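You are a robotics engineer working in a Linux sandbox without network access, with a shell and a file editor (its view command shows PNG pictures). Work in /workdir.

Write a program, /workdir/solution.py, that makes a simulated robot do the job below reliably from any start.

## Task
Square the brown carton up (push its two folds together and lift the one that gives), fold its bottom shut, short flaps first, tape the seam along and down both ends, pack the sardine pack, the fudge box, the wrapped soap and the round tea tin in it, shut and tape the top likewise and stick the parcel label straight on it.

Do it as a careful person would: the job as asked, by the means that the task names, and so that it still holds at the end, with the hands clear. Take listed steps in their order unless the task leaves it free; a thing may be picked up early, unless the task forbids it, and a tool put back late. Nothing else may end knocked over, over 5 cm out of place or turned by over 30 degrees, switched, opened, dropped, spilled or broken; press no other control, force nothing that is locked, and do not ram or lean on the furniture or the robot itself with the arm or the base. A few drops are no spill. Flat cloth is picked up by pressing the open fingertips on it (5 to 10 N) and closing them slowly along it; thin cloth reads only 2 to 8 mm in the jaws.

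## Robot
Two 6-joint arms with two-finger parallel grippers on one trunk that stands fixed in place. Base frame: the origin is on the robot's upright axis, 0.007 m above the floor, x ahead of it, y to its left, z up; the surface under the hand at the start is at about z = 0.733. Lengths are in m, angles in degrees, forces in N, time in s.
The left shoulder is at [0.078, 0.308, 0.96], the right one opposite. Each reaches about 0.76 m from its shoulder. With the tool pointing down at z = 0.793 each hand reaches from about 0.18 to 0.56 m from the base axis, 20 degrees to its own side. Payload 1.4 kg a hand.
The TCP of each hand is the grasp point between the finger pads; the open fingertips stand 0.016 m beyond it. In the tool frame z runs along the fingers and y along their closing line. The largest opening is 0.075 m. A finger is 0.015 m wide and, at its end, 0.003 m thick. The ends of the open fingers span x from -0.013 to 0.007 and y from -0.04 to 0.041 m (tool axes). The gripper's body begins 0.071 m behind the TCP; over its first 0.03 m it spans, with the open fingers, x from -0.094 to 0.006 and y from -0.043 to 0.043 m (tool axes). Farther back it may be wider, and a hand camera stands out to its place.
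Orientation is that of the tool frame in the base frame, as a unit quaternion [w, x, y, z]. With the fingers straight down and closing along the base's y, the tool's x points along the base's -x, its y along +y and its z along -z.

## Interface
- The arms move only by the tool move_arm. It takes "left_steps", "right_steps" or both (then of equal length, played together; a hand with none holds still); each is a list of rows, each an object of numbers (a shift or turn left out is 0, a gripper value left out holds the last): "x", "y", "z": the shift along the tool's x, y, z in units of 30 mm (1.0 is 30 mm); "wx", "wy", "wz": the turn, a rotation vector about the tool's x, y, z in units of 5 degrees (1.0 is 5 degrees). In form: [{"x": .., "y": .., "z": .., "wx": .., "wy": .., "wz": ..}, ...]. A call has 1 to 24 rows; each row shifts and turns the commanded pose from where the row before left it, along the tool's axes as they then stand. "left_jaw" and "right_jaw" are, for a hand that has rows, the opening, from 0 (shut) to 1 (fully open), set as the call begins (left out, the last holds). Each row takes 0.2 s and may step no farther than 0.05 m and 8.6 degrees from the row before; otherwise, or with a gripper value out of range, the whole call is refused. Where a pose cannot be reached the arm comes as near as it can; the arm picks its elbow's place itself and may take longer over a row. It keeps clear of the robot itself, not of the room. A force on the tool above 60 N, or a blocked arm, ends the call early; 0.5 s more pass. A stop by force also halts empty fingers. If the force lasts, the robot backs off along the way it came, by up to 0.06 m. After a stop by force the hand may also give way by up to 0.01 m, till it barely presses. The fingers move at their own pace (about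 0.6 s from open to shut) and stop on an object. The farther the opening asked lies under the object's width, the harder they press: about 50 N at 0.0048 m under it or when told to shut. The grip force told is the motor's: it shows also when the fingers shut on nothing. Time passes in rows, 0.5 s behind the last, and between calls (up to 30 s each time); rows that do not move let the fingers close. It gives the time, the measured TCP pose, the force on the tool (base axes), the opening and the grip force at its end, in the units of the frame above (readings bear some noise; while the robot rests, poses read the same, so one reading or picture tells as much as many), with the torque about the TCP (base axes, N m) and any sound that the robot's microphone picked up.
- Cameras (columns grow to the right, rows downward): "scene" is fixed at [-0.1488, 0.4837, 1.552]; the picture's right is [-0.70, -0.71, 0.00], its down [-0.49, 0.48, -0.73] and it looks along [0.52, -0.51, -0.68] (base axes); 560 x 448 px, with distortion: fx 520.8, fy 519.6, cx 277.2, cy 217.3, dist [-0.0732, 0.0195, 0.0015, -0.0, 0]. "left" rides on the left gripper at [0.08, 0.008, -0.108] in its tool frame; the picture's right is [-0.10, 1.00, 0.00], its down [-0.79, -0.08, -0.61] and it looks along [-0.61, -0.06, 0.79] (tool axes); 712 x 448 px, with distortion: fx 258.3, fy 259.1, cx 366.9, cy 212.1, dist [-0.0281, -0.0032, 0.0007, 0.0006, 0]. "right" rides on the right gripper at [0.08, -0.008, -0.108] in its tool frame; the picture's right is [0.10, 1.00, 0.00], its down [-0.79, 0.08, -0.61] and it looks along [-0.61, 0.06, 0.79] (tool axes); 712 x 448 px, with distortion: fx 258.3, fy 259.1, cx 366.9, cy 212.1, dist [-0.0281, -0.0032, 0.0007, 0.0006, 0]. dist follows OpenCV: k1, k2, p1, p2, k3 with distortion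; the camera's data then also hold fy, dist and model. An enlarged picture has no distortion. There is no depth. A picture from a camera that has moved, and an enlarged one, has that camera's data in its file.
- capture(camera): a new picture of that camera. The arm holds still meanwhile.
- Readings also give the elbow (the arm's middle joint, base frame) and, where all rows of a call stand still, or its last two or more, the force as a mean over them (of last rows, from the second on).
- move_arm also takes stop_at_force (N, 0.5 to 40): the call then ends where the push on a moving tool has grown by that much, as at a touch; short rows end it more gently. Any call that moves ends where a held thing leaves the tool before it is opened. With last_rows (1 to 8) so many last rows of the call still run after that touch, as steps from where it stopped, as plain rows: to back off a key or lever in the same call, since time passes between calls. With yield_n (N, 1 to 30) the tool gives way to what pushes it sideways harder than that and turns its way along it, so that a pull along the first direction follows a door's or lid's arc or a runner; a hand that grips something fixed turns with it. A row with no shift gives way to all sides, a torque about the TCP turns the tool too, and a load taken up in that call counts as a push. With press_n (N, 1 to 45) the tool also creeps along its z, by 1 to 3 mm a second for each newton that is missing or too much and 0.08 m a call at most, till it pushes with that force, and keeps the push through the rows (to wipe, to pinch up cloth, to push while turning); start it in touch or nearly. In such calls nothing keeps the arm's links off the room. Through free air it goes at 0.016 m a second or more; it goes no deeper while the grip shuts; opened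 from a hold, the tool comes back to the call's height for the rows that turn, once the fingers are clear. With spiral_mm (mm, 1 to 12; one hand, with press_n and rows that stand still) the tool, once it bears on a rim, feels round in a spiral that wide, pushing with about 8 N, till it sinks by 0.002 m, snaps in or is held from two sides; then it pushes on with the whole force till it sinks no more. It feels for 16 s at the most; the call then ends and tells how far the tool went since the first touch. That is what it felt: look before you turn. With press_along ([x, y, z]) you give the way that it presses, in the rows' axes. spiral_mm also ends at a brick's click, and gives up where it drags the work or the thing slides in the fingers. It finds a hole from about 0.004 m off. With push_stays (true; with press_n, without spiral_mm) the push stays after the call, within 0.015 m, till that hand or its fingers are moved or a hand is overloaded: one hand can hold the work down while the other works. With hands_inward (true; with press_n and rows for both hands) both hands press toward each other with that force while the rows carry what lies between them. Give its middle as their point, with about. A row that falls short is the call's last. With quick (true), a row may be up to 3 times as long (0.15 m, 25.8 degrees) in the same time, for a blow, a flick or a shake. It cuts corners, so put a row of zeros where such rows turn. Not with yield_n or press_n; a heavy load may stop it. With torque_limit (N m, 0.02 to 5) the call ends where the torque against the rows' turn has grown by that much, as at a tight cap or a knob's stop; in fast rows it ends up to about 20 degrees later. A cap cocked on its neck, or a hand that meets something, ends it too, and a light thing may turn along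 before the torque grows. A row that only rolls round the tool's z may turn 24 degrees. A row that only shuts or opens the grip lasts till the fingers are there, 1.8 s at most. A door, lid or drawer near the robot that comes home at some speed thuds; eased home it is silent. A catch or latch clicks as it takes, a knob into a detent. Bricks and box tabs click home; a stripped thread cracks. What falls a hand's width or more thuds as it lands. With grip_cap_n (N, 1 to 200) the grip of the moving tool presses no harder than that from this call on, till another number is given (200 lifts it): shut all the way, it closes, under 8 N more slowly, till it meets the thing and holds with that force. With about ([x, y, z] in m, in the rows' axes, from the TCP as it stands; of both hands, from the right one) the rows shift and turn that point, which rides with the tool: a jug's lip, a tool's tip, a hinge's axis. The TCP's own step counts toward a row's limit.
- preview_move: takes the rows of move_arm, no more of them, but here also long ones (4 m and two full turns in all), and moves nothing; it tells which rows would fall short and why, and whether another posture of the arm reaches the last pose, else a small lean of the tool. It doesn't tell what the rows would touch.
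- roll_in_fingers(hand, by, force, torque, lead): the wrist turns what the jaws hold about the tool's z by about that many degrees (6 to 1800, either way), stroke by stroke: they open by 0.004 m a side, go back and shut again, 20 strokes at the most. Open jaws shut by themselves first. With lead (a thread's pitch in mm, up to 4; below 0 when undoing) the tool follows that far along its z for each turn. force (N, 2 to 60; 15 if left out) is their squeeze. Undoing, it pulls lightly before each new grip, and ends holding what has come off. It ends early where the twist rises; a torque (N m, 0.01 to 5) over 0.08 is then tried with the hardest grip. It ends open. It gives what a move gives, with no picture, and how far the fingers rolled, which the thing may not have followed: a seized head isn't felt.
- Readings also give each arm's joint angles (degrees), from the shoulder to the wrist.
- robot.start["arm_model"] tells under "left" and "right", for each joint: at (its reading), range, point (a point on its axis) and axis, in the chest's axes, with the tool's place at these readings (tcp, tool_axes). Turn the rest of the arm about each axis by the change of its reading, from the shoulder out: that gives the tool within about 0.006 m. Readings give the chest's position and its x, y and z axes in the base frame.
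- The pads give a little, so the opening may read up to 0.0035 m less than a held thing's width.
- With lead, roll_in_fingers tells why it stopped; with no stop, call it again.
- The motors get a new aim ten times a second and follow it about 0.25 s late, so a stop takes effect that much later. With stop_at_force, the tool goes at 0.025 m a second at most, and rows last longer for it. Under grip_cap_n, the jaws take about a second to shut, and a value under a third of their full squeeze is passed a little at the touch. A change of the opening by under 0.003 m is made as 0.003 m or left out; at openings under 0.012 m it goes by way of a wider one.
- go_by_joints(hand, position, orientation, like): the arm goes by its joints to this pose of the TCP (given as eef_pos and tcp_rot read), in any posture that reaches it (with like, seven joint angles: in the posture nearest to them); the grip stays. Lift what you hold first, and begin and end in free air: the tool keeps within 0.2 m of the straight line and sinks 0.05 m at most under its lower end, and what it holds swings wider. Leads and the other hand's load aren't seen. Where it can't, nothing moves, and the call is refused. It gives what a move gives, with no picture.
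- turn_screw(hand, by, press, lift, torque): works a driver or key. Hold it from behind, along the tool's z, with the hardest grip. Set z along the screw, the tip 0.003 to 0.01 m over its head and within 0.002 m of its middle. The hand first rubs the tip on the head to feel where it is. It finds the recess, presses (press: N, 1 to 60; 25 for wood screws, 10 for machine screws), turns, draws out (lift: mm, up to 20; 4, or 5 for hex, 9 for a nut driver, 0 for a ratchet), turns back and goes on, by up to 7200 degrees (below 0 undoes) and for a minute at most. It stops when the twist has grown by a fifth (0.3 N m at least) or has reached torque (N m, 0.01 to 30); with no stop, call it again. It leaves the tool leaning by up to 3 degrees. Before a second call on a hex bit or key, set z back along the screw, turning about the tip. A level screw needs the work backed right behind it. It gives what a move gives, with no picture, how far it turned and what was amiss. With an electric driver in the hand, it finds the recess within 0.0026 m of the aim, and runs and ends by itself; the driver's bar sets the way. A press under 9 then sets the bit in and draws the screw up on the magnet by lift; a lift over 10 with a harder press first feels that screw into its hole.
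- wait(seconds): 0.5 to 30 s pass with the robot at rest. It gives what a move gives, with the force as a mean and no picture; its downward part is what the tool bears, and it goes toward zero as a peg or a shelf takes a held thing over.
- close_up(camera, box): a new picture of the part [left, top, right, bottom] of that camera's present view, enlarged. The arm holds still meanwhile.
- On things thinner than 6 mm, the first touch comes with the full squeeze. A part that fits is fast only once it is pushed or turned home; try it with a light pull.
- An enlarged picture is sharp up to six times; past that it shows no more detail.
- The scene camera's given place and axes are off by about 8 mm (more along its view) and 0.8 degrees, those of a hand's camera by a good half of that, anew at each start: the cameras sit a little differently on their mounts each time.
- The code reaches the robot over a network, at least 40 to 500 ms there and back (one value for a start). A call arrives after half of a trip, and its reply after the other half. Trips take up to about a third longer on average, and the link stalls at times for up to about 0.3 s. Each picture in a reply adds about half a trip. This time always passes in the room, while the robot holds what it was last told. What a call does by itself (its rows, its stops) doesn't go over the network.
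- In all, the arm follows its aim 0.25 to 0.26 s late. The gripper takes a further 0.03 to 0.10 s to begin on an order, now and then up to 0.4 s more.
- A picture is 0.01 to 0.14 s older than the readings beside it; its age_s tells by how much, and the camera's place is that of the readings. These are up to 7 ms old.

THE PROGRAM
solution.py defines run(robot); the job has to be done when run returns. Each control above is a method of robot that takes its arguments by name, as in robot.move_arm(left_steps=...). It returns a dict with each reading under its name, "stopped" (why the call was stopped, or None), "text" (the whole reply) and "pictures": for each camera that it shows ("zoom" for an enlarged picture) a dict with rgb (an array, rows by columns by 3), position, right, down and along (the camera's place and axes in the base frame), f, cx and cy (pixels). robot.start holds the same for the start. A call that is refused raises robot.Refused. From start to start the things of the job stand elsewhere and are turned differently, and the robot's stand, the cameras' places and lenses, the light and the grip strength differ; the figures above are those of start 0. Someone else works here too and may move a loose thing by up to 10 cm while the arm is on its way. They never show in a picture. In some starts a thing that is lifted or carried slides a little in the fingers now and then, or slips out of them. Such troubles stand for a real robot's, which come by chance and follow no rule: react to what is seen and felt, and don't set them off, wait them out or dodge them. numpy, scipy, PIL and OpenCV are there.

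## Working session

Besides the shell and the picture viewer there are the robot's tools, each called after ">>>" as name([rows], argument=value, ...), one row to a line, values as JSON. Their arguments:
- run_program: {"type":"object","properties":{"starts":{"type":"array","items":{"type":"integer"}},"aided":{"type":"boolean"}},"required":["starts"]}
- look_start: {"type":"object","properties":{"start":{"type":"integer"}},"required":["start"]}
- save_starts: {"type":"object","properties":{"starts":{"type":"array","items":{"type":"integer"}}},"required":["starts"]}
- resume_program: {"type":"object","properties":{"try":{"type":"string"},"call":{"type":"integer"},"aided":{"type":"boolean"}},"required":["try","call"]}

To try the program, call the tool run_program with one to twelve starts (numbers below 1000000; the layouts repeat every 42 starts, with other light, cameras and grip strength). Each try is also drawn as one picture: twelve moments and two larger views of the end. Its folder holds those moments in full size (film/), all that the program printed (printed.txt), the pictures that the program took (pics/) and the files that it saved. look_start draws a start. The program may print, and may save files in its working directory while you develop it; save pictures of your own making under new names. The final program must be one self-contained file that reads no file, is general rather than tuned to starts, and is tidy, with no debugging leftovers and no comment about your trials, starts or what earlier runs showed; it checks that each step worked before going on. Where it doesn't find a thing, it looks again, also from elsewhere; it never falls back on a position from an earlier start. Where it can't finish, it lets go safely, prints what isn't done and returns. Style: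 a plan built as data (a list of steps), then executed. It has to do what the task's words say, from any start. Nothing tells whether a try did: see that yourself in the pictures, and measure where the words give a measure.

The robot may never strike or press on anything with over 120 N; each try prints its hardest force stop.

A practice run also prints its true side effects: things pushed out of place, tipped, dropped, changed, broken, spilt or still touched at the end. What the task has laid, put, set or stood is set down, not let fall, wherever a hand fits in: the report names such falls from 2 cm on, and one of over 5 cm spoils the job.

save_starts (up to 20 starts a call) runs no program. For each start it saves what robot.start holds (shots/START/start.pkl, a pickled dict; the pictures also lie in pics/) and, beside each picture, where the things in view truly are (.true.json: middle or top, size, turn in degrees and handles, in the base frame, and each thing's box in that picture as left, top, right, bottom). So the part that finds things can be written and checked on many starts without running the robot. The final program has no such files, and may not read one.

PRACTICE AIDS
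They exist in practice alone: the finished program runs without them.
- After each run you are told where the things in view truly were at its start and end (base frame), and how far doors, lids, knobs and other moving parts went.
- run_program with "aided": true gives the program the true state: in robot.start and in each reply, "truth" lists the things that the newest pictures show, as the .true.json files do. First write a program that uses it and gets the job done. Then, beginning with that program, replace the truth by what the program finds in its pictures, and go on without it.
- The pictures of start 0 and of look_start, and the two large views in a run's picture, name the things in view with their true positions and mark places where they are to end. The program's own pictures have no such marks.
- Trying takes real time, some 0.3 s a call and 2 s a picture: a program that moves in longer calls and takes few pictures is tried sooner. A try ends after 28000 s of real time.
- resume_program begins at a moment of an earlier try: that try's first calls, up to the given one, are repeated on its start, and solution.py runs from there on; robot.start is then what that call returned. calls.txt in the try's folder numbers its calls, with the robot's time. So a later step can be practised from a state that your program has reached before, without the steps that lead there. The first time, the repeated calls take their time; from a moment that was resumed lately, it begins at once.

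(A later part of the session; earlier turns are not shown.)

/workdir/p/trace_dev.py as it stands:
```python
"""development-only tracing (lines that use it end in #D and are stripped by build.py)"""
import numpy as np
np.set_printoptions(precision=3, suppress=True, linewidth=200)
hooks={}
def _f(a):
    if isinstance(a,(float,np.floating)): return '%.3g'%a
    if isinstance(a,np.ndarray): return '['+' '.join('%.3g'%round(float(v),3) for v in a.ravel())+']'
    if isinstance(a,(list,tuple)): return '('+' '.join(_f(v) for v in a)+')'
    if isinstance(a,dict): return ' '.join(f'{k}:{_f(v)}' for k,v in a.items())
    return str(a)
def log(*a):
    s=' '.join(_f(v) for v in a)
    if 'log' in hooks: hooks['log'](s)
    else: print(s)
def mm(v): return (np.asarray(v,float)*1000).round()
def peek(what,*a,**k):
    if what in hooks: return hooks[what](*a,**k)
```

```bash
            rest = forward(side, self.aim[side])
            left = self.calibration_poses(side, around.mean(0), 8)
            while left:
                q = left.pop(int(np.argmin(np.linalg.norm(left - self.aim[side], axis=1))))
                self.go(side, forward(side, q))
                shots.append(self.shoot(side))
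                self.greys[side].append(View(shots[-1].picture, pose(), None).grey)
            self.go(side, rest)
        shots += [self.shoot("scene", around), self.shoot("left")]
        if self.solve_trim(shots) < 0.75:
            raise Failed("the pictures of the flat carton disagree")
        self.aim = {side: self.aim[side] + self.offsets(side) for side in SIDES}
        self.survey([self.view(shot) for shot in shots])

    def survey(self, views):
        """Find all the things, and take the part of the table that they span as the room to work in."""
        for name in NAMES[1:]:
            seen = search(name, views[:3] + views[4::3], stances(name, self.table), BENCH, self.blockers(name))
            seen = refit(name, views, seen.thing, self.blockers(name), spans=(12, 6, 4))
            peek("seen", self, name, views, seen)  #D
            self.things[name] = seen.thing if seen.score > SEEN else self.hunt(name)
        self.home = dict(self.things)
        feet = corners([solid for solid in self.solids() if solid.colour])
        self.free = cv2.convexHull(feet[feet[:, 2] < self.table + 0.02, :2].astype(np.float32))[:, 0].astype(float)

    def hunt(self, name):
        """Look for a thing all over the bench, from one place after another."""
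        for y in (0.1, -0.6, -0.25, 0.35):
            side = SIDES[y < 0]
            self.lookout(side, np.array([0.42, y, self.table]), 0.4, -1)
            views = self.look((side, "scene"))
            seen = search(name, views, stances(name, self.table), BENCH, self.blockers(name))
            peek("seen", self, name, views, seen)  #D
            if seen.score > SEEN:
                return seen.thing
        raise Failed(f"the {name} is nowhere in sight")
E
cat > p/harness.py <<'E'
"""development harness: logging, truth comparison, overlays, checkpoints for resume"""
import os,glob,pickle,time,json,traceback
import trace_dev
from models import *
from PIL import Image
TRUE={'tape gun':'blue tape gun','tea tin':'round tea tin','feeder':'parcel label','label':'parcel label','leaflet':'carton leaflet'}
class H: n=0; T={}; job=None; t0=time.time(); c0=time.process_time(); k=0; pics=True; shots=[]
def write(s):
    with open('log.txt','a') as f: print(H.n,s,file=f)
def note(r):
    for t in r.get('truth',[]): H.T[t['name'].replace('brown carton ','')]=dict(t,n=H.n)
def on_call(rig,name,r):
    H.n+=1; note(r)
    ex=[l[:150] for l in r['text'].split('\n') if l and not l.startswith(('time','stops so far','stopped in','left_','right_','chest','taken','heard')) and 'joints allow' not in l and 'times; it has' not in l]
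    if (ex and name!='close_up') or r['stopped']: log('  call',name,r['stopped'],ex)
    for k,p in r.get('pictures',{}).items():
        with open(f'shot{H.n:03d}.pkl','wb') as f: pickle.dump(dict(pic=p,last={a:b for a,b in (r if 'left_eef_pos' in r else rig.reply).items() if a!='pictures'},T=H.T,trim=rig.trim),f)
def true_carton(T=None):
    T=T or H.T; ws=[(T[w+' wall']['n'],T[w+' wall']['now'] if w!='back' else 180-T[w+' wall']['now']) for w in ('left','right','back') if w+' wall' in T]
    if not ws: return None
    form=np.array([max(ws)[1]]+[T.get(f'{w} {e} flap',{'now':0})['now'] for w,e in HINGES[1:]]); A=[];B=[];n=[]
    for k,s in carton_plates(Thing(pose(),form)).items():
        name='brown carton' if k=='front' else k+' wall' if isinstance(k,str) else f'{k[0]} {k[1]} flap'
        if name in T: A.append(s.pose[:3,3]);B.append(T[name]['centre']);n.append(T[name]['n'])
    m=np.array(n)>=sorted(n)[-3]; A=np.array(A)[m];B=np.array(B)[m]
    R=Rotation.align_vectors(B-B.mean(0),A-A.mean(0))[0].as_matrix()
    return Thing(pose(B.mean(0)-R@A.mean(0),R),form)
def true_thing(name):
    if name=='carton': return true_carton()
    t=H.T.get(TRUE.get(name,name))
    if t is None or name=='leaflet': return None
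    T=pose(t['centre'],rot(Z,t['yaw']+90*(name in('feeder','label'))))
    return Thing(T@pose([.1405,-.0495,0]) if name=='tape gun' else T,[t['size'][0]/2/GOODS[name][1][0]] if name in GOODS else [])
def say_carton(c): B=c.pose; return (mm(B[:3,3]-[0,0,H.job.table]),'yaw',round(heading(B[:3,0])),'roll',round(math.degrees(math.atan2(B[2,1],B[2,2]))),'pitch',round(math.degrees(math.asin(B[2,0]))),'c',round(c.form[0]),'top',np.round(c.form[1:5]),'bot',np.round(c.form[5:]))
def truth(tag='',name='carton'):
    t=true_thing(name)
    if t is None: return log('   ',tag) if tag else None
    log('   ',tag,'TRUE',*(say_carton(t) if name=='carton' else (name,mm(t.pose[:3,3]-[0,0,H.job.table]),round(heading(t.pose[:3,0])),'tilt',H.T[TRUE.get(name,name)].get('tilt'))))
def draw(view,eye,solids):
    img=view.rgb.copy(); img[view.clear<0.5]=img[view.clear<0.5]*[1,1,0.8]+[0,0,35]
    P,o,w,inner=outline(view,eye,solids,TRUNK[:1],0.008)
    for (u,v),i in zip(view.project(P,eye),inner): cv2.circle(img,(int(u*16),int(v*16)),12,(255,255,0) if i else (0,255,0),-1,cv2.LINE_AA,4)
    return img,len(P)
def on_fit(name,views,eyes,solids,score):
    if not H.pics: return
    I=[draw(v,e,solids) for v,e in zip(views,eyes)]
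    if len(I)>3: I=sorted(I,key=lambda i:-i[1])[:3]
    h=max(i[0].shape[0] for i in I); img=np.hstack([np.pad(i[0],((0,h-i[0].shape[0]),(0,0),(0,0))) for i in I]); H.k+=1
    cv2.putText(img,f'{H.n} {name} {score:.2f}',(5,25),0,0.8,(255,255,255),2); Image.fromarray(img).save(f'o{H.n:03d}_{H.k:03d}_{name.replace(" ","")}.jpg',quality=90)
def on_seen(job,name,views,seen):
    on_fit(name,views,seen.fit.eyes,shape(name,seen.thing),seen.score); t=true_thing(name); s=seen.thing; e=()
    if t is not None:
        dy=wrap(heading(s.pose[:3,0])-heading(t.pose[:3,0]),180 if name in GOODS else 360)*(name!='tea tin')
        e=('ERR',mm(s.pose[:3,3]-t.pose[:3,3]),round(dy,1),np.round(np.array(s.form)-t.form,2 if name in GOODS else 0))
    log('  seen',name,'%.2f/%.2f'%(seen.score,seen.fit.match),seen.fit.count,*(say_carton(s) if name=='carton' else (mm(s.pose[:3,3]-[0,0,job.table]),round(heading(s.pose[:3,0])))),*e)
def key(r): return '%s_%.1f_%s'%('k',r['time'],'_'.join('%.0f'%a for a in r['left_joint angles'][:2]+r['right_joint angles'][:2]))
def checkpoint(job,index,label=''):
    d={k:v for k,v in job.__dict__.items() if k!='robot'}; d['reply']={k:v for k,v in job.reply.items() if k!='pictures'}
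    os.makedirs('/workdir/ck',exist_ok=True)
    with open(f'/workdir/ck/{key(job.reply)}.pkl','wb') as f: pickle.dump((d,index,H.n,H.T),f)
    with open(f'ck{index:02d}.pkl','wb') as f: pickle.dump((d,index,H.n,H.T),f)
    log('STEP',index,label,'| sim',round(job.reply['time']),'wall',round(time.time()-H.t0),'cpu',round(time.process_time()-H.c0))
def restore(job):
    H.job=job; trace_dev.hooks.update(log=write,call=on_call,fit=on_fit,seen=on_seen,truth=truth,checkpoint=checkpoint); r=job.robot.start; index=0
    if r['time']>0:
        d,index,H.n,H.T=pickle.load(open(f'/workdir/ck/{key(r)}.pkl','rb')); job.__dict__.update(d)
    note(r); log('begin',time.strftime('%X')); return index
E
cat > solution.py <<'E'
import os; os.environ['OPENBLAS_NUM_THREADS']='1'
import sys; sys.path.insert(0,'/workdir/p')
from survey import *
import harness
def run(robot):
    j=Surveyor(robot); harness.restore(j)
    j.calibrate(0); harness.checkpoint(j,1)
    c=harness.true_carton(); log('carton err',mm(j.things['carton'].pose[:3,3]-c.pose[:3,3]),heading(j.things['carton'].pose[:3,0])-heading(c.pose[:3,0]),time.strftime('%X'))
E
cat > t/s0.py <<'E'
from common import *
from survey import *
import os
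st=pickle.load(open('/workdir/shots/9/start.pkl','rb'))
class Fake:
    start=st; Refused=KeyError
    def move_arm(s,**k):
        r=dict(j.reply,stopped=None,text='')
        for h in SIDES:
            q=np.degrees(j.aim[h]); g=-SIGN[h]; r[h+'_joint angles']=[g*q[0],q[1],0,q[2]+90,q[3],90-g*q[4],g*q[5]]
        print({a:len(b) for a,b in k.items() if 'steps' in a},[np.degrees(j.aim[h]).round() for h in SIDES]); return r
    def capture(s,camera,box=0): return dict(j.reply,text='',pictures=dict(st['pictures'],zoom=st['pictures'][camera]))
    close_up=capture
j=Surveyor(Fake())
for n in (0,5,16):
    V=[]
    for f in ('s002_scene','s005_left','s006_right'):
        D=pickle.load(open(f'runs/022_start{n}/{f}.pkl','rb')); j.reply=D['last']; V.append(j.view(j.snapshot(f[5:],D['pic'])))
    for name in NAMES:
        t=time.time(); s=search(name,V,stances(name,.74),BENCH,TRUNK[:1],lift=.008); print(n,name,round(s.score,2),s.thing.pose[:3,3],round(heading(s.thing.pose[:3,0])),round(time.time()-t,1)); j.things[name]=s.thing
j.reply=st; t=time.time(); j.overview(0); print(time.time()-t); print(np.degrees(j.calibration_poses('left',np.array([.4,-.25,.74]),8)).round(),time.time()-t)
E
python3 t/s0.py
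```

```text
0 carton 0.71 [ 0.3879 -0.1959  0.8359] 89 0.6
0 leaflet 0.19 [ 0.6228 -0.1827  0.7388] 58 0.3
0 feeder 0.61 [0.5053 0.0512 0.811 ] -14 0.2
0 tape gun 0.7 [ 0.6513 -0.6622  0.7711] 19 0.6
0 sardine pack 0.61 [0.2617 0.0926 0.7513] 82 0.4
0 fudge box 0.84 [ 0.2581 -0.0219  0.7551] 67 0.4
0 wrapped soap 0.76 [0.4147 0.0877 0.7507] 100 0.3
0 tea tin 0.71 [ 0.3945 -0.0129  0.7579] 136 0.4
5 carton 0.82 [ 0.5517 -0.2455  0.8334] 73 0.7
5 leaflet 0.16 [ 0.6706 -0.2633  0.7356] 47 0.3
5 feeder 0.21 [ 0.6744 -0.0526  0.8191] 70 0.3
5 tape gun 0.67 [ 0.5226 -0.7425  0.7739] 8 0.5
5 sardine pack 0.82 [0.4537 0.1793 0.75  ] 138 0.5
5 fudge box 0.84 [0.4422 0.0261 0.7559] 164 0.5
5 wrapped soap 0.8 [0.5665 0.0814 0.7532] 35 0.4
5 tea tin 0.65 [ 0.5692 -0.0709  0.7574] 16 0.4
16 carton 0.78 [ 0.5142 -0.1894  0.8268] 59 0.7
16 leaflet 0.14 [ 0.7303 -0.3494  0.7369] 47 0.3
16 feeder 0.53 [0.6536 0.1193 0.8082] 9 0.3
16 tape gun 0.69 [ 0.5887 -0.6751  0.7584] -5 0.5
16 sardine pack 0.87 [0.466  0.216  0.7546] 99 0.5
16 fudge box 0.84 [0.4003 0.0858 0.756 ] 1 0.5
16 wrapped soap 0.77 [0.5659 0.2703 0.7517] 113 0.4
16 tea tin 0.68 [0.531  0.0266 0.7575] 134 0.4
{'left_steps': 10} [array([-15.,   5.,  13.,  53., -45., -51.]), array([45., 18., -8., 80., -1., 44.])]
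{'right_steps': 24} [array([-15.,   5.,  13.,  53., -45., -51.]), array([-52.,  -2.,  35.,  70.,  52., 100.])]
{'right_steps': 2} [array([-15.,   5.,  13.,  53., -45., -51.]), array([-52.,  -2.,  35.,  70.,  52., 100.])]
0.20297813415527344
[[ -59.   44.  -39.   62.    1.  -61.]
 [ -46.   -0.   35.   11.  -13.   95.]
 [ -26.   57.  -28.   50.  -57. -101.]
 [ -79.   52.  -44.   64.   33.   72.]
 [ -77.   48.  -37.   60.   29. -103.]
 [ -44.   27.    4.   26.  -23.   92.]
 [ -20.   23.   33.    3.  -59.  -91.]
 [ -82.    4.   38.    6.   36.   67.]] 0.24094390869140625
```

```bash
cd /workdir; ls; ls p t; wc -l p/*.py; cat solution.py; cat p/geometry.py
```

```text
L.sh
dry.py
ov.py
p
pics
runs
shots
solution.py
src
start0
t
tile.py
top.py
v
p:
arms.py
geometry.py
harness.py
models.py
planner.py
rig.py
sight.py
survey.py
trace_dev.py

t:
cal.pkl
cal1.py
cal2.py
col.py
common.py
crop.py
dims.py
fr.py
s0.py
  111 p/arms.py
  118 p/geometry.py
   67 p/harness.py
  101 p/models.py
  168 p/planner.py
  181 p/rig.py
  248 p/sight.py
  132 p/survey.py
   17 p/trace_dev.py
 1143 total
import os; os.environ['OPENBLAS_NUM_THREADS']='1'
import sys; sys.path.insert(0,'/workdir/p')
from survey import *
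import harness
def run(robot):
    j=Surveyor(robot); harness.restore(j)
    j.calibrate(0); harness.checkpoint(j,1)
    c=harness.true_carton(); log('carton err',mm(j.things['carton'].pose[:3,3]-c.pose[:3,3]),heading(j.things['carton'].pose[:3,0])-heading(c.pose[:3,0]),time.strftime('%X'))
import itertools
import math
from collections import namedtuple

import cv2
import numpy as np
from scipy.optimize import least_squares
from scipy.spatial.transform import Rotation

from trace_dev import log, mm, peek  #D

# ---------------------------------------------------------------- geometry

X, Y, Z = np.eye(3)


def unit(v):
    v = np.asarray(v, float)
    return v / (np.linalg.norm(v, axis=-1, keepdims=True) + 1e-12)


def expm(v):
    """Rotation matrices for rotation vectors."""
    v = np.asarray(v, float)
    angle = np.sqrt((v * v).sum(-1))[..., None, None] + 1e-12
    K = np.zeros(v.shape + (3,))
    K[..., (2, 0, 1), (1, 2, 0)], K[..., (1, 2, 0), (2, 0, 1)] = v, -v
    K /= angle
    return np.eye(3) + np.sin(angle) * K + (1 - np.cos(angle)) * (K @ K)


def logm(R):
    return Rotation.from_matrix(R).as_rotvec()


def rot(axis, degrees):
    return expm(np.multiply.outer(np.radians(degrees), unit(axis)))


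def pose(p=(0, 0, 0), R=np.eye(3)):
    T = np.zeros(np.broadcast_shapes(np.shape(p)[:-1], np.shape(R)[:-2]) + (4, 4))
    T[..., :3, 3], T[..., :3, :3], T[..., 3, 3] = p, R, 1
    return T


def turn(axis, degrees):
    return pose(R=rot(axis, degrees))


def inv(T):
    R = np.swapaxes(T[..., :3, :3], -1, -2)
    return pose(-(R @ T[..., :3, 3:])[..., 0], R)


def apply(T, points):
    """Many points through one pose, or one point through many poses."""
    return np.asarray(points, float) @ np.swapaxes(T[..., :3, :3], -1, -2) + T[..., :3, 3]


def axes(z, x=None, y=None):
    """Rotation with this z axis, and its x (or y) axis as near as can be to the given one."""
    z = unit(z)
    x = np.cross(y, z) if x is None else np.asarray(x, float)
    x = unit(x - z * (x * z).sum(-1, keepdims=True))
    return np.stack([x, np.cross(z, x), z + 0 * x], -1)


def nudge(v):
    """Pose for a shift and a rotation vector."""
    return pose(v[..., :3], expm(v[..., 3:]))


def offset(A, B):
    """The shift and the rotation vector, in A's axes, that take A to B."""
    D = inv(A) @ B
    return np.concatenate([D[..., :3, 3], logm(D[..., :3, :3])], -1)


def blend(A, B, share):
    return A @ nudge(np.multiply.outer(share, offset(A, B)))


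def gap(A, B):
    """Distance (m) and angle (degrees) between poses."""
    v = offset(A, B)
    return np.linalg.norm(v[..., :3], axis=-1), np.degrees(np.linalg.norm(v[..., 3:], axis=-1))


def heading(v):
    return math.degrees(math.atan2(v[1], v[0]))


def wrap(degrees, period=360):
    return (degrees + period / 2) % period - period / 2


def grid(*ranges):
    return np.array(list(itertools.product(*ranges)), float)


# A box, or with more than four sides a cylinder round its z axis.
Solid = namedtuple("Solid", "pose half colour sides", defaults=(None, 4))


def moved(T, solids):
    return [solid._replace(pose=T @ solid.pose) for solid in solids]


def corners(solids):
    return np.concatenate([apply(s.pose, grid((-1, 1), (-1, 1), (-1, 1)) * s.half) for s in solids])


def distance(points, solid):
    """How far points lie outside the solid's box (below 0: inside)."""
    d = np.abs((points - solid.pose[:3, 3]) @ solid.pose[:3, :3]) - solid.half
    outside = np.maximum(d, 0)
    deepest = np.maximum(np.maximum(d[..., 0], d[..., 1]), d[..., 2])
    return np.sqrt(np.einsum("...k,...k", outside, outside)) + np.minimum(deepest, 0)
```

```bash
cd /workdir; cat p/arms.py p/sight.py
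```

```text
from geometry import *

# ---------------------------------------------------------------- the robot's build

SIDES = ("left", "right")
SIGN = {"left": 1.0, "right": -1.0}
OTHER = {"left": "right", "right": "left"}

# Joint vectors are in radians: base yaw, three pitches, wrist yaw, roll; all right-handed,
# and zero with the upper arm upright and the rest pointing ahead.
UPPER, FORE, FORE_UP, WRIST, HAND, HAND_SIDE = 0.264, 0.245, 0.06, 0.074, 0.1663, 0.044
LINKS = pose([[0, 0, 0], [0.02, 0, 0], [0, 0, UPPER], [FORE, 0, FORE_UP], [WRIST, 0, 0], [0, 0, 0]])
JOINT_AXES = (2, 1, 1, 1, 2, 0)
TOOL = pose([HAND, 0, -HAND_SIDE], np.column_stack([-Z, Y, X]))
SHOULDER = {side: np.array([0.06, 0.3 * SIGN[side], 0.96]) for side in SIDES}
LOW = {"left": np.radians([-173, -88, -88, -88, -88, -118]), "right": np.radians([-148, -88, -88, -88, -88, -118])}
HIGH = {"left": np.radians([148, 118, 85, 88, 88, 118]), "right": np.radians([173, 118, 85, 88, 88, 118])}
STIFFNESS = np.array([80.0, 80, 80, 10, 10, 10])
FRICTION = np.radians([0.35, 1.2, 1.1, 1.7, 1.9, 1.6])
MOUNT = {side: pose([0.08, 0.008 * s, -0.108], axes([-0.61, -0.06 * s, 0.79], [-0.1 * s, 1, 0])) for side, s in SIGN.items()}
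TIP = np.array([-0.003, 0.0, 0.016])
ARM_BALLS = {1: np.array([(0, 0, 0.13, 0.042), (0, 0, 0.2, 0.042)]),
             2: np.array([(0, 0, 0, 0.055), (0.06, 0, 0.06, 0.045), (0.12, 0, 0.06, 0.038), (0.18, 0, 0.06, 0.038)]),
             3: np.array([(0, 0, 0, 0.045), (0.03, 0, 0.05, 0.035), (0.074, 0, 0.06, 0.037)])}
TRUNK = [Solid(pose([0, 0, 0.5]), (0.16, 0.42, 0.355)), Solid(pose([-0.05, 0, 1.2]), (0.05, 0.1, 0.4))]


def joints_from_reading(side, a):
    s = -SIGN[side]
    return np.radians([s * a[0], a[1], a[3] - 90, a[4], s * (90 - a[5]), s * a[6]])


def link_frames(side, q):
    """Frames of the six links and of the tool, for one joint vector or an array of them."""
    q = np.asarray(q)
    T, frames, cos, sin = pose(SHOULDER[side]), [], np.cos(q), np.sin(q)
    for n, k in enumerate(JOINT_AXES):
        M = LINKS[n] + np.zeros(q.shape[:-1] + (1, 1))
        i, j = (k + 1) % 3, (k + 2) % 3
        M[..., i, i], M[..., j, j], M[..., j, i], M[..., i, j] = cos[..., n], cos[..., n], sin[..., n], -sin[..., n]
        T = T @ M
        frames.append(T)
    return frames + [T @ TOOL]


def forward(side, q):
    return link_frames(side, q)[-1]


def jacobian(side, q, point=(0, 0, 0)):
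    """How a point of the tool shifts and turns with each joint."""
    frames = link_frames(side, q)
    w = np.stack([F[..., :3, k] for F, k in zip(frames, JOINT_AXES)], -1)
    r = apply(frames[-1], point)[..., None] - np.stack([F[..., :3, 3] for F in frames[:6]], -1)
    return np.concatenate([np.cross(w, r, axis=-2), w], -2)


def inverse(side, T):
    """Joints for tool poses, and their least margin to a limit in degrees (below 0: out of reach)."""
    x, y, z = (np.moveaxis(T[..., :3, k], -1, 0) for k in range(3))
    w = np.moveaxis(apply(T, [-HAND_SIDE, 0, -HAND]) - SHOULDER[side], -1, 0)
    q1 = np.arctan2(w[1], w[0])
    c, s = np.cos(q1), np.sin(q1)
    pitch = np.arctan2(-z[2], c * z[0] + s * z[1])
    q5 = np.arcsin(np.clip(c * z[1] - s * z[0], -1, 1))
    r = np.hypot(w[0], w[1]) - 0.02 - WRIST * np.cos(pitch)
    h = w[2] + WRIST * np.sin(pitch)
    fore, d = math.hypot(FORE, FORE_UP), np.hypot(r, h)
    bend = np.arccos(np.clip((d * d - UPPER ** 2 - fore ** 2) / (2 * UPPER * fore), -1, 1))
    q2 = np.arctan2(r, h) - np.arctan2(fore * np.sin(bend), UPPER + fore * np.cos(bend))
    q3 = bend - math.pi / 2 + math.atan2(FORE_UP, FORE)
    q4 = wrap(pitch - q2 - q3, 2 * math.pi)
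    up = np.array([c * np.sin(pitch), s * np.sin(pitch), np.cos(pitch)])
    q = np.stack([q1, q2, q3, q4, q5, np.arctan2((up * y).sum(0), -(up * x).sum(0))], -1)
    margin = np.degrees(np.minimum(q - LOW[side], HIGH[side] - q).min(-1))
    return q, np.minimum(margin, 500 * (UPPER + fore - d))


def hand_parts(opening):
    """Balls (x, y, z, radius) in the tool frame that cover the two fingers, the body, the motor and the camera."""
    finger = []
    for s in (0.0, 0.2, 0.45, 0.7, 0.95):
        r = 0.0015 + 0.011 * s
        finger += [(x, opening / 2 + r, 0.0145 - 0.078 * s, r) for x in np.linspace(0.005 - r, r - 0.010 - 0.078 * s, 2 + (s > 0.5))]
    return [np.array(finger), np.array(finger) * [1, -1, 1, 1],
            grid((-0.008, -0.044, -0.080), (-0.029, 0.029), [-0.085], [0.016]),
            grid([-0.044], [0], (-0.12, -0.15, -0.175), [0.032]),
            np.array([(0.01, 0, -0.124, 0.008), (0.045, 0, -0.122, 0.008), (0.088, 0, -0.118, 0.018)])]


def carry(T, balls):
    """Centres of balls that ride on one pose or many."""
    return balls[:, :3] @ np.swapaxes(T[..., :3, :3], -1, -2) + T[..., None, :3, 3]


def arm_balls(side, q, hand):
    """Centres and radii of the balls that cover an arm, after those of its hand."""
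    frames = link_frames(side, q)
    groups = [(frames[6], hand)] + [(frames[k], balls) for k, balls in ARM_BALLS.items()]
    return np.concatenate([carry(*group) for group in groups], -2), np.concatenate([balls[:, 3] for _, balls in groups])


def arm_lumps(side, q, opening, own_camera):
    """Convex groups of balls that hide things from a camera."""
    frames = link_frames(side, q)
    parts = hand_parts(opening)
    parts[:3] = [part * [1, 1, 1, 0] + np.c_[0 * r, 0.3 * r * np.sign(part[:, 1]), 0 * r, 1.3 * r] for part in parts[:3] for r in [part[:, 3]]]
    groups = [(frames[6], part) for part in parts[:4 if own_camera else 5]]
    groups += [(frames[0], np.array([(0, 0, -0.1, 0.05), (0.01, 0, 0, 0.055)])), (frames[2], ARM_BALLS[2]),
               (frames[1], np.array([(0, 0, 0, 0.045), (0, 0, UPPER, 0.045)])), (frames[3], ARM_BALLS[3])]
    return [(carry(*group), group[1][:, 3] + (0.003 if own_camera else 0.01)) for group in groups]
from arms import *

# ---------------------------------------------------------------- seeing

# Hue, its tolerance, and the least and the greatest saturation, in log colour ratios against the picture's grey.
COLOURS = {"card": (54, 27, 0.17, 0.68), "tape": (52, 22, 0.55, 1.5), "yellow": (81, 13, 0.65, 3.0),
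           "orange": (61, 15, 0.55, 2.0), "blue": (-136, 22, 0.3, 2.0), "purple": (-57, 17, 0.3, 2.0),
           "pink": (-13, 24, 0.2, 0.9), "green": (138, 20, 0.25, 2.0)}


def prism(sides):
    """Face normals, the ends of the edges and the faces beside them, for a prism round the unit cylinder."""
    ring = rot(Z, np.arange(sides) * 360 / sides)
    tips = ring @ [1, math.tan(math.pi / sides), 0]
    edges = [((tips[i] - Z, tips[i] + Z), (i, (i + 1) % sides)) for i in range(sides)]
    edges += [((tips[i - 1] + s * Z, tips[i] + s * Z), (i, sides + (s < 0))) for i in range(sides) for s in (1, -1)]
    return np.vstack([ring @ X, Z, -Z]), np.array([e[0] for e in edges]), np.array([e[1] for e in edges])


PRISMS = {sides: prism(sides) for sides in (4, 24)}


def cast(eye, rays, solids):
    """For each ray: how many of its lengths off it meets a solid, and that face's normal."""
    depth, normal = np.full(len(rays), 1e3), np.zeros((len(rays), 3))
    for solid in solids:
        faces = PRISMS[solid.sides][0] / solid.half @ solid.pose[:3, :3].T
        slope = rays @ faces.T + 1e-9
        t = (1 - faces @ (eye - solid.pose[:3, 3])) / slope
        entry = np.where(slope < 0, t, -1)
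        first = entry.max(1)
        hit = (first > 0) & (first < np.where(slope > 0, t, 1e3).min(1)) & (first < depth)
        depth[hit], normal[hit] = first[hit], unit(faces)[entry[hit].argmax(1)]
    return depth, normal


class View:
    """A picture without distortion, its camera's pose, and the nudges by which that pose may be off."""

    def __init__(self, picture, eye, doubt, lumps=(), grey=None):
        self.eye, self.doubt, self.shares = eye, doubt, {}
        self.focal = np.array([picture["f"], picture.get("fy", picture["f"])])
        self.middle = np.array([picture["cx"], picture["cy"]])
        self.rgb = np.ascontiguousarray(picture["rgb"])
        self.clear = np.pad(np.ones(np.array(self.rgb.shape[:2]) - 6, np.float32), 3)
        if picture.get("dist") is not None:
            lens = np.vstack([np.c_[np.diag(self.focal), self.middle], Z])
            self.rgb, self.clear = (cv2.undistort(a, lens, np.array(picture["dist"], float)) for a in (self.rgb, self.clear))
        logs = np.log(cv2.GaussianBlur(self.rgb.astype(np.float32), (0, 0), 0.8) + 6)
        self.tones = logs @ np.float32([[1, 0, 1 / 3], [-1, 1, 1 / 3], [0, -1, 1 / 3]])
        self.grey = self.find_grey() if grey is None else grey
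        self.tones -= np.float32([*self.grey, np.median(self.tones[::4, ::4, 2])])
        self.slopes = [cv2.Sobel(self.tones, -1, *way, scale=1 / 8) for way in ((1, 0), (0, 1))]
        ring = (rot(Z, np.arange(0, 360, 30)) @ X)
        for centres, radii in lumps:
            ahead = apply(inv(eye), centres)[:, 2] > radii + 0.005
            if ahead.any():
                across = axes(centres[ahead] - eye[:3, 3], eye[:3, 0] + 0.01 * eye[:3, 1])
                rim = centres[ahead, None] + radii[ahead, None, None] * (ring @ np.swapaxes(across, 1, 2))
                cv2.fillConvexPoly(self.clear, cv2.convexHull(self.project(rim.reshape(-1, 3)).astype(np.int32)), 0)

    def find_grey(self):
        tones = self.tones[::4, ::4].reshape(-1, 3)
        tints, grey = tones[tones[:, 2] > 3.2, :2], np.array([0.03, 0.08])
        for width in (0.12, 0.1, 0.08, 0.07, 0.06, 0.06):
            weight = np.exp(-((tints - grey) ** 2).sum(1) / (2 * width ** 2)) + 1e-12
            grey = weight @ tints / weight.sum()
        return grey

    def share(self, colour):
        """How well each pixel goes with a colour, from 0 to 1."""
        if colour not in self.shares:
            a, b, light = cv2.split(self.tones)
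            depth = np.hypot(a, b) + 1e-3
            if colour == "white":
                share = np.clip((light - 0.15) / 0.25, 0, 1) * np.exp(-(depth / 0.2) ** 4)
            elif colour == "dark":
                share = np.clip((-0.25 - light) / 0.3, 0, 1) * np.exp(-(depth / 0.4) ** 4)
            else:
                hue, width, least, most = COLOURS[colour]
                off = wrap(np.degrees(np.arctan2(b, a)) - hue) / width
                share = np.exp(-off ** 4 - 0.7 * (least / depth) ** 4 - 0.7 * (depth / most) ** 8)
            self.shares[colour] = share.astype(np.float32)
        return self.shares[colour]

    def project(self, points, eye=None):
        local = apply(inv(self.eye if eye is None else eye), points)
        return local[..., :2] / np.maximum(local[..., 2:], 0.01) * self.focal + self.middle

    def rays(self, pixels, eye=None):
        flat = (pixels - self.middle) / self.focal
        return np.c_[flat, np.ones(len(flat))] @ (self.eye if eye is None else eye)[:3, :3].T


def sample(image, pixels):
    """The image's values at a table of pixel places; 0 outside it."""
    return cv2.remap(image, np.clip(pixels, -9, 9999).astype(np.float32), None, cv2.INTER_LINEAR)


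def outline(view, eye, solids, blockers, spacing):
    """Points on the solids' edges in sight: place, solid, outward way in the picture, and whether the rest lies behind."""
    found = []
    for n, solid in enumerate(solids):
        normals, ends, beside = PRISMS[solid.sides]
        facing = (normals @ (apply(inv(solid.pose), eye[:3, 3]) / solid.half) > 1)[beside].sum(1)
        sharp = (facing == 2) & (min(solid.half) > 0.004) & ((solid.sides == 4) | (beside[:, 1] >= solid.sides))
        pick = np.flatnonzero((facing == 1) | sharp)
        a, b = np.swapaxes(apply(solid.pose, ends[pick] * solid.half), 0, 1)
        counts = np.maximum(np.linalg.norm(b - a, axis=1) / spacing + 0.3, solid.sides > 4).astype(int)
        if solid.colour and counts.any():
            edge = np.repeat(np.arange(len(pick)), counts)
            along = np.concatenate([(np.arange(c) + 0.5) / max(c, 1) for c in counts])[:, None]
            found.append(np.c_[a[edge] + along * (b - a)[edge], unit(b - a)[edge], np.full(len(edge), n), sharp[pick][edge]])
    found = np.concatenate(found + [np.zeros((0, 8))])
    points, owner, inner = found[:, :3], found[:, 6].astype(int), found[:, 7] > 0
    pixels = view.project(points, eye)
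    way = unit(view.project(points + 1e-3 * found[:, 3:6], eye) - pixels)[:, ::-1] * [1, -1]
    middles = np.array([s.pose[:3, 3] for s in solids])[owner]
    way *= np.sign((way * (pixels - view.project(0.99 * points + 0.01 * middles, eye))).sum(1))[:, None]
    rays = points - eye[:3, 3]
    seen = (apply(inv(eye), points)[:, 2] > 0.05) & (cast(eye[:3, 3], unit(rays), solids + blockers)[0] > np.linalg.norm(rays, axis=1) - 0.0015)
    if len(points):
        seen &= sample(view.clear, pixels[:, None] + np.array([[-4], [0], [4]]) * way[:, None]).min(1) > 0.9
    points, owner, inner, pixels, way = (a[seen] for a in (points, owner, inner, pixels, way))
    step = way * np.maximum(1.5, view.focal[0] * 0.003 / np.linalg.norm(points - eye[:3, 3], axis=1))[:, None]
    beyond = view.rays(pixels + step, eye)
    depth, normal = cast(eye[:3, 3], beyond, [s for s in solids if s.colour])
    alike = (normal * cast(eye[:3, 3], view.rays(pixels - step, eye), solids)[1]).sum(1) > 0.93
    flush = alike & (np.abs(((eye[:3, 3] + depth[:, None] * beyond - points) * normal).sum(1)) < 0.002)
    return points[~flush], owner[~flush], way[~flush], (inner | (depth < 10))[~flush]


def edges_near(view, pixels, way, inner, colours, span):
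    """The four likeliest edges across each point: how many pixels off they lie, and how likely they are."""
    steps = np.arange(-span - 4, span + 5)
    line = pixels[:, None] + steps[:, None] * way[:, None]
    side = (way[:, ::-1] * [1, -1])[:, None]
    gx, gy = (sum(sample(g, line + k * side) for k in (-2.5, 0, 2.5)) / 3 for g in view.slopes)
    across = np.linalg.norm(gx * way[:, None, :1] + gy * way[:, None, 1:], axis=2)
    along = np.linalg.norm(gx * side[..., :1] + gy * side[..., 1:], axis=2)
    share = np.zeros_like(across)
    for colour in set(colours):
        share[colours == colour] = sample(view.share(colour), line[colours == colour])
    inside, outside = np.maximum(share[:, :-8], share[:, 2:-6]), np.minimum(share[:, 8:], share[:, 6:-2])
    before, at, after = across[:, 3:-5], across[:, 4:-4], across[:, 5:-3]
    crisp = np.maximum(at - 1.5 * along[:, 4:-4] - 0.004, 0)
    weight = crisp / (crisp + 0.012) * ((at > before) & (at >= after)) * sample(view.clear, line[:, 4:-4])
    weight *= np.where(inner[:, None], 0.7 * np.maximum(inside, outside) * (0.5 + 0.5 * np.minimum(inside, outside)),
                       (0.1 + 0.9 * inside) * (1 - 0.6 * outside))
    place = steps[4:-4] + np.clip(0.5 * (after - before) / np.maximum(2 * at - before - after, 1e-6), -0.5, 0.5)
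    best = np.argsort(-weight * (1 - 0.3 * np.abs(steps[4:-4]) / span), axis=1)[:, :4]
    return np.take_along_axis(place, best, 1), np.take_along_axis(weight, best, 1)


Fit = namedtuple("Fit", "values spread match count eyes grasp")


def fit(views, build, guess, spread, blockers=(), spacing=0.012, spans=(30, 12, 6, 4)):
    """Set the values of a model, build(values) -> solids, so that its edges lie on those in the views.

    Gives the values, their spread, the share of the edge points that were found, their number,
    the cameras' poses as corrected, and for each camera how firmly its picture fixes that pose."""
    guess, spread, size = np.array(guess, float), np.array(spread, float), len(guess)
    z, chance = np.zeros(size + 6 * len(views)), np.random.default_rng(0)
    own = [slice(size + 6 * k, size + 6 * k + 6) for k in range(len(views))]
    for span in spans:
        values = guess + spread * z[:size]
        solids = build(values)
        shapes = np.array([[s.pose[:3] * [*s.half, 1] for s in model]
                           for model in [solids] + [build(values + 0.01 * step) for step in np.diag(spread)]])
        back = np.linalg.inv(shapes[0, :, :, :3])
        rows = []
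        for view, part in zip(views, own):
            eye = view.eye @ nudge(view.doubt @ z[part])
            points, owner, way, inner = outline(view, eye, solids, list(blockers), spacing)
            if len(points):
                pixels, J = view.project(points, eye), np.zeros((len(points), len(z)))
                local = np.c_[np.einsum("nij,nj->ni", back[owner], points - shapes[0, owner, :, 3]), np.ones(len(points))]
                J[:, :size] = 100 * ((view.project(np.einsum("pnij,nj->pni", shapes[1:, owner], local), eye) - pixels) * way).sum(2).T
                J[:, part] = np.transpose([100 * ((view.project(points, eye @ nudge(0.01 * v)) - pixels) * way).sum(1) for v in view.doubt.T])
                colours = np.array([s.colour or "" for s in solids])[owner]
                grain = np.hypot(0.7, 0.001 * view.focal[0] / apply(inv(eye), points)[:, 2])
                rows.append((J, *edges_near(view, pixels, way, inner, colours, int(span * max(1, np.median(grain)))), grain, inner))
        if not rows:
            return Fit(guess, spread, 0.0, 0, [view.eye for view in views], [np.zeros((6, 6))] * len(views))
        J, place, weight, grain, inner = (np.concatenate(column) for column in zip(*rows))
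        J, place = J / grain[:, None], place / grain[:, None]
        tries = 1 if span < 10 else 16
        steps = chance.normal(size=(tries, len(z))) * np.minimum(1, 0.3 * span / (np.abs(J).max(0) + 1e-9))
        steps[:2] = 0
        widest = span * np.resize([0.4, 0.15], tries)[:, None]
        for level in np.linspace(1, 0, 4 + span // 3):
            width = 1.2 * np.maximum(widest / 1.2, 1) ** level
            miss = place - (steps @ J.T)[..., None]
            belief = weight * np.exp(-0.5 * (miss / width[..., None]) ** 2)
            total = belief.sum(2) + 1e-9
            trust = 0.25 * total / (total + 0.15) / width ** 2
            H = (J.T * trust[:, None]) @ J + np.eye(len(z))
            pull = (trust * (belief * miss).sum(2) / total) @ J - z - steps
            steps = steps + np.linalg.solve(H, pull[..., None])[..., 0]
        hit = (weight * np.exp(-0.5 * ((place - (steps @ J.T)[..., None]) / 2) ** 2)).max(2)
        best = np.argmax(hit.sum(1) - ((z + steps) ** 2).sum(1))
        z = z + steps[best]
    grasp = [np.linalg.inv(v.doubt).T @ (H[best, p, p] - np.eye(6)) @ np.linalg.inv(v.doubt) for v, p in zip(views, own)]
    return Fit(guess + spread * z[:size], spread * np.sqrt(np.diag(np.linalg.inv(H[best]))[:size]),
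               hit[best].sum() / (1 - 0.6 * inner).sum(), len(J), [v.eye @ nudge(v.doubt @ z[p]) for v, p in zip(views, own)], grasp)


def likely_places(views, solids, area, yaws, count):
    """The shifts and turns on the table that best cover the solids' colours; area is (x0, x1, y0, y1)."""
    cell, chance = 0.01, np.random.default_rng(0)
    solids = [solid for solid in solids if solid.colour]
    sizes = np.array([np.prod(np.sort(solid.half)[1:]) ** 0.5 for solid in solids])
    probes = []
    for solid in (solids[n] for n in chance.choice(len(solids), 60, p=sizes / sizes.sum())):
        probes.append((apply(solid.pose, chance.uniform(-0.85, 0.85, 3) * solid.half), solid.colour, 1.0))
        ray = probes[-1][0] + np.outer(np.arange(0, 0.6, 0.004), rot(Z, chance.uniform(0, 360)) @ X)
        probes.append((ray[np.argmax(np.min([distance(ray, s) for s in solids], 0) > 0.025)], solid.colour, -0.7))
    rim = int(np.abs([p[:2] for p, _, _ in probes]).max() * 1.42 / cell) + 2
    xs, ys = (np.arange(low - rim * cell, high + rim * cell, cell) for low, high in (area[:2], area[2:]))
    layers, scores = {}, np.zeros((len(yaws), len(xs) - 2 * rim, len(ys) - 2 * rim), np.float32)
    for point, colour, weight in probes:
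        key = colour, round(point[2] / 0.02) * 0.02
        if key not in layers:
            cells = np.stack(np.broadcast_arrays(xs[:, None], ys, key[1]), -1)
            seen = [(sample(v.clear, pixels), sample(v.share(colour), pixels)) for v in views for pixels in [v.project(cells)]]
            layers[key] = sum(clear * share for clear, share in seen) / (0.5 + sum(clear for clear, _ in seen))
        for score, (i, j) in zip(scores, np.round((rot(Z, yaws) @ point)[:, :2] / cell).astype(int) + rim):
            score += weight * layers[key][i:i + score.shape[0], j:j + score.shape[1]]
    places = []
    for _ in range(count):
        k, i, j = np.unravel_index(scores.argmax(), scores.shape)
        places.append(pose([xs[i + rim], ys[j + rim], 0], rot(Z, yaws[k])))
        scores[np.abs(wrap(yaws - yaws[k])) < 25, max(0, i - 4):i + 5, max(0, j - 4):j + 5] = -99
    return places


def coverage(views, eyes, solids, blockers):
    """How well the solids' faces in sight show their colours, from 0 to 1."""
    total, count = 0.0, 1.0
    for solid in solids:
        points = apply(solid.pose, grid(*[(-0.6, 0, 0.6) if h > 0.004 else [0] for h in solid.half]) * solid.half)
        others = [s for s in solids if s is not solid] + list(blockers)
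        for view, eye in zip(views, eyes) if solid.colour else ():
            pixels, rays = view.project(points, eye)[None], points - eye[:3, 3]
            seen = sample(view.clear, pixels)[0] * (cast(eye[:3, 3], rays, others)[0] >= cast(eye[:3, 3], rays, [solid])[0])
            total, count = total + seen @ sample(view.share(solid.colour), pixels)[0], count + seen.sum()
    return total / count
```

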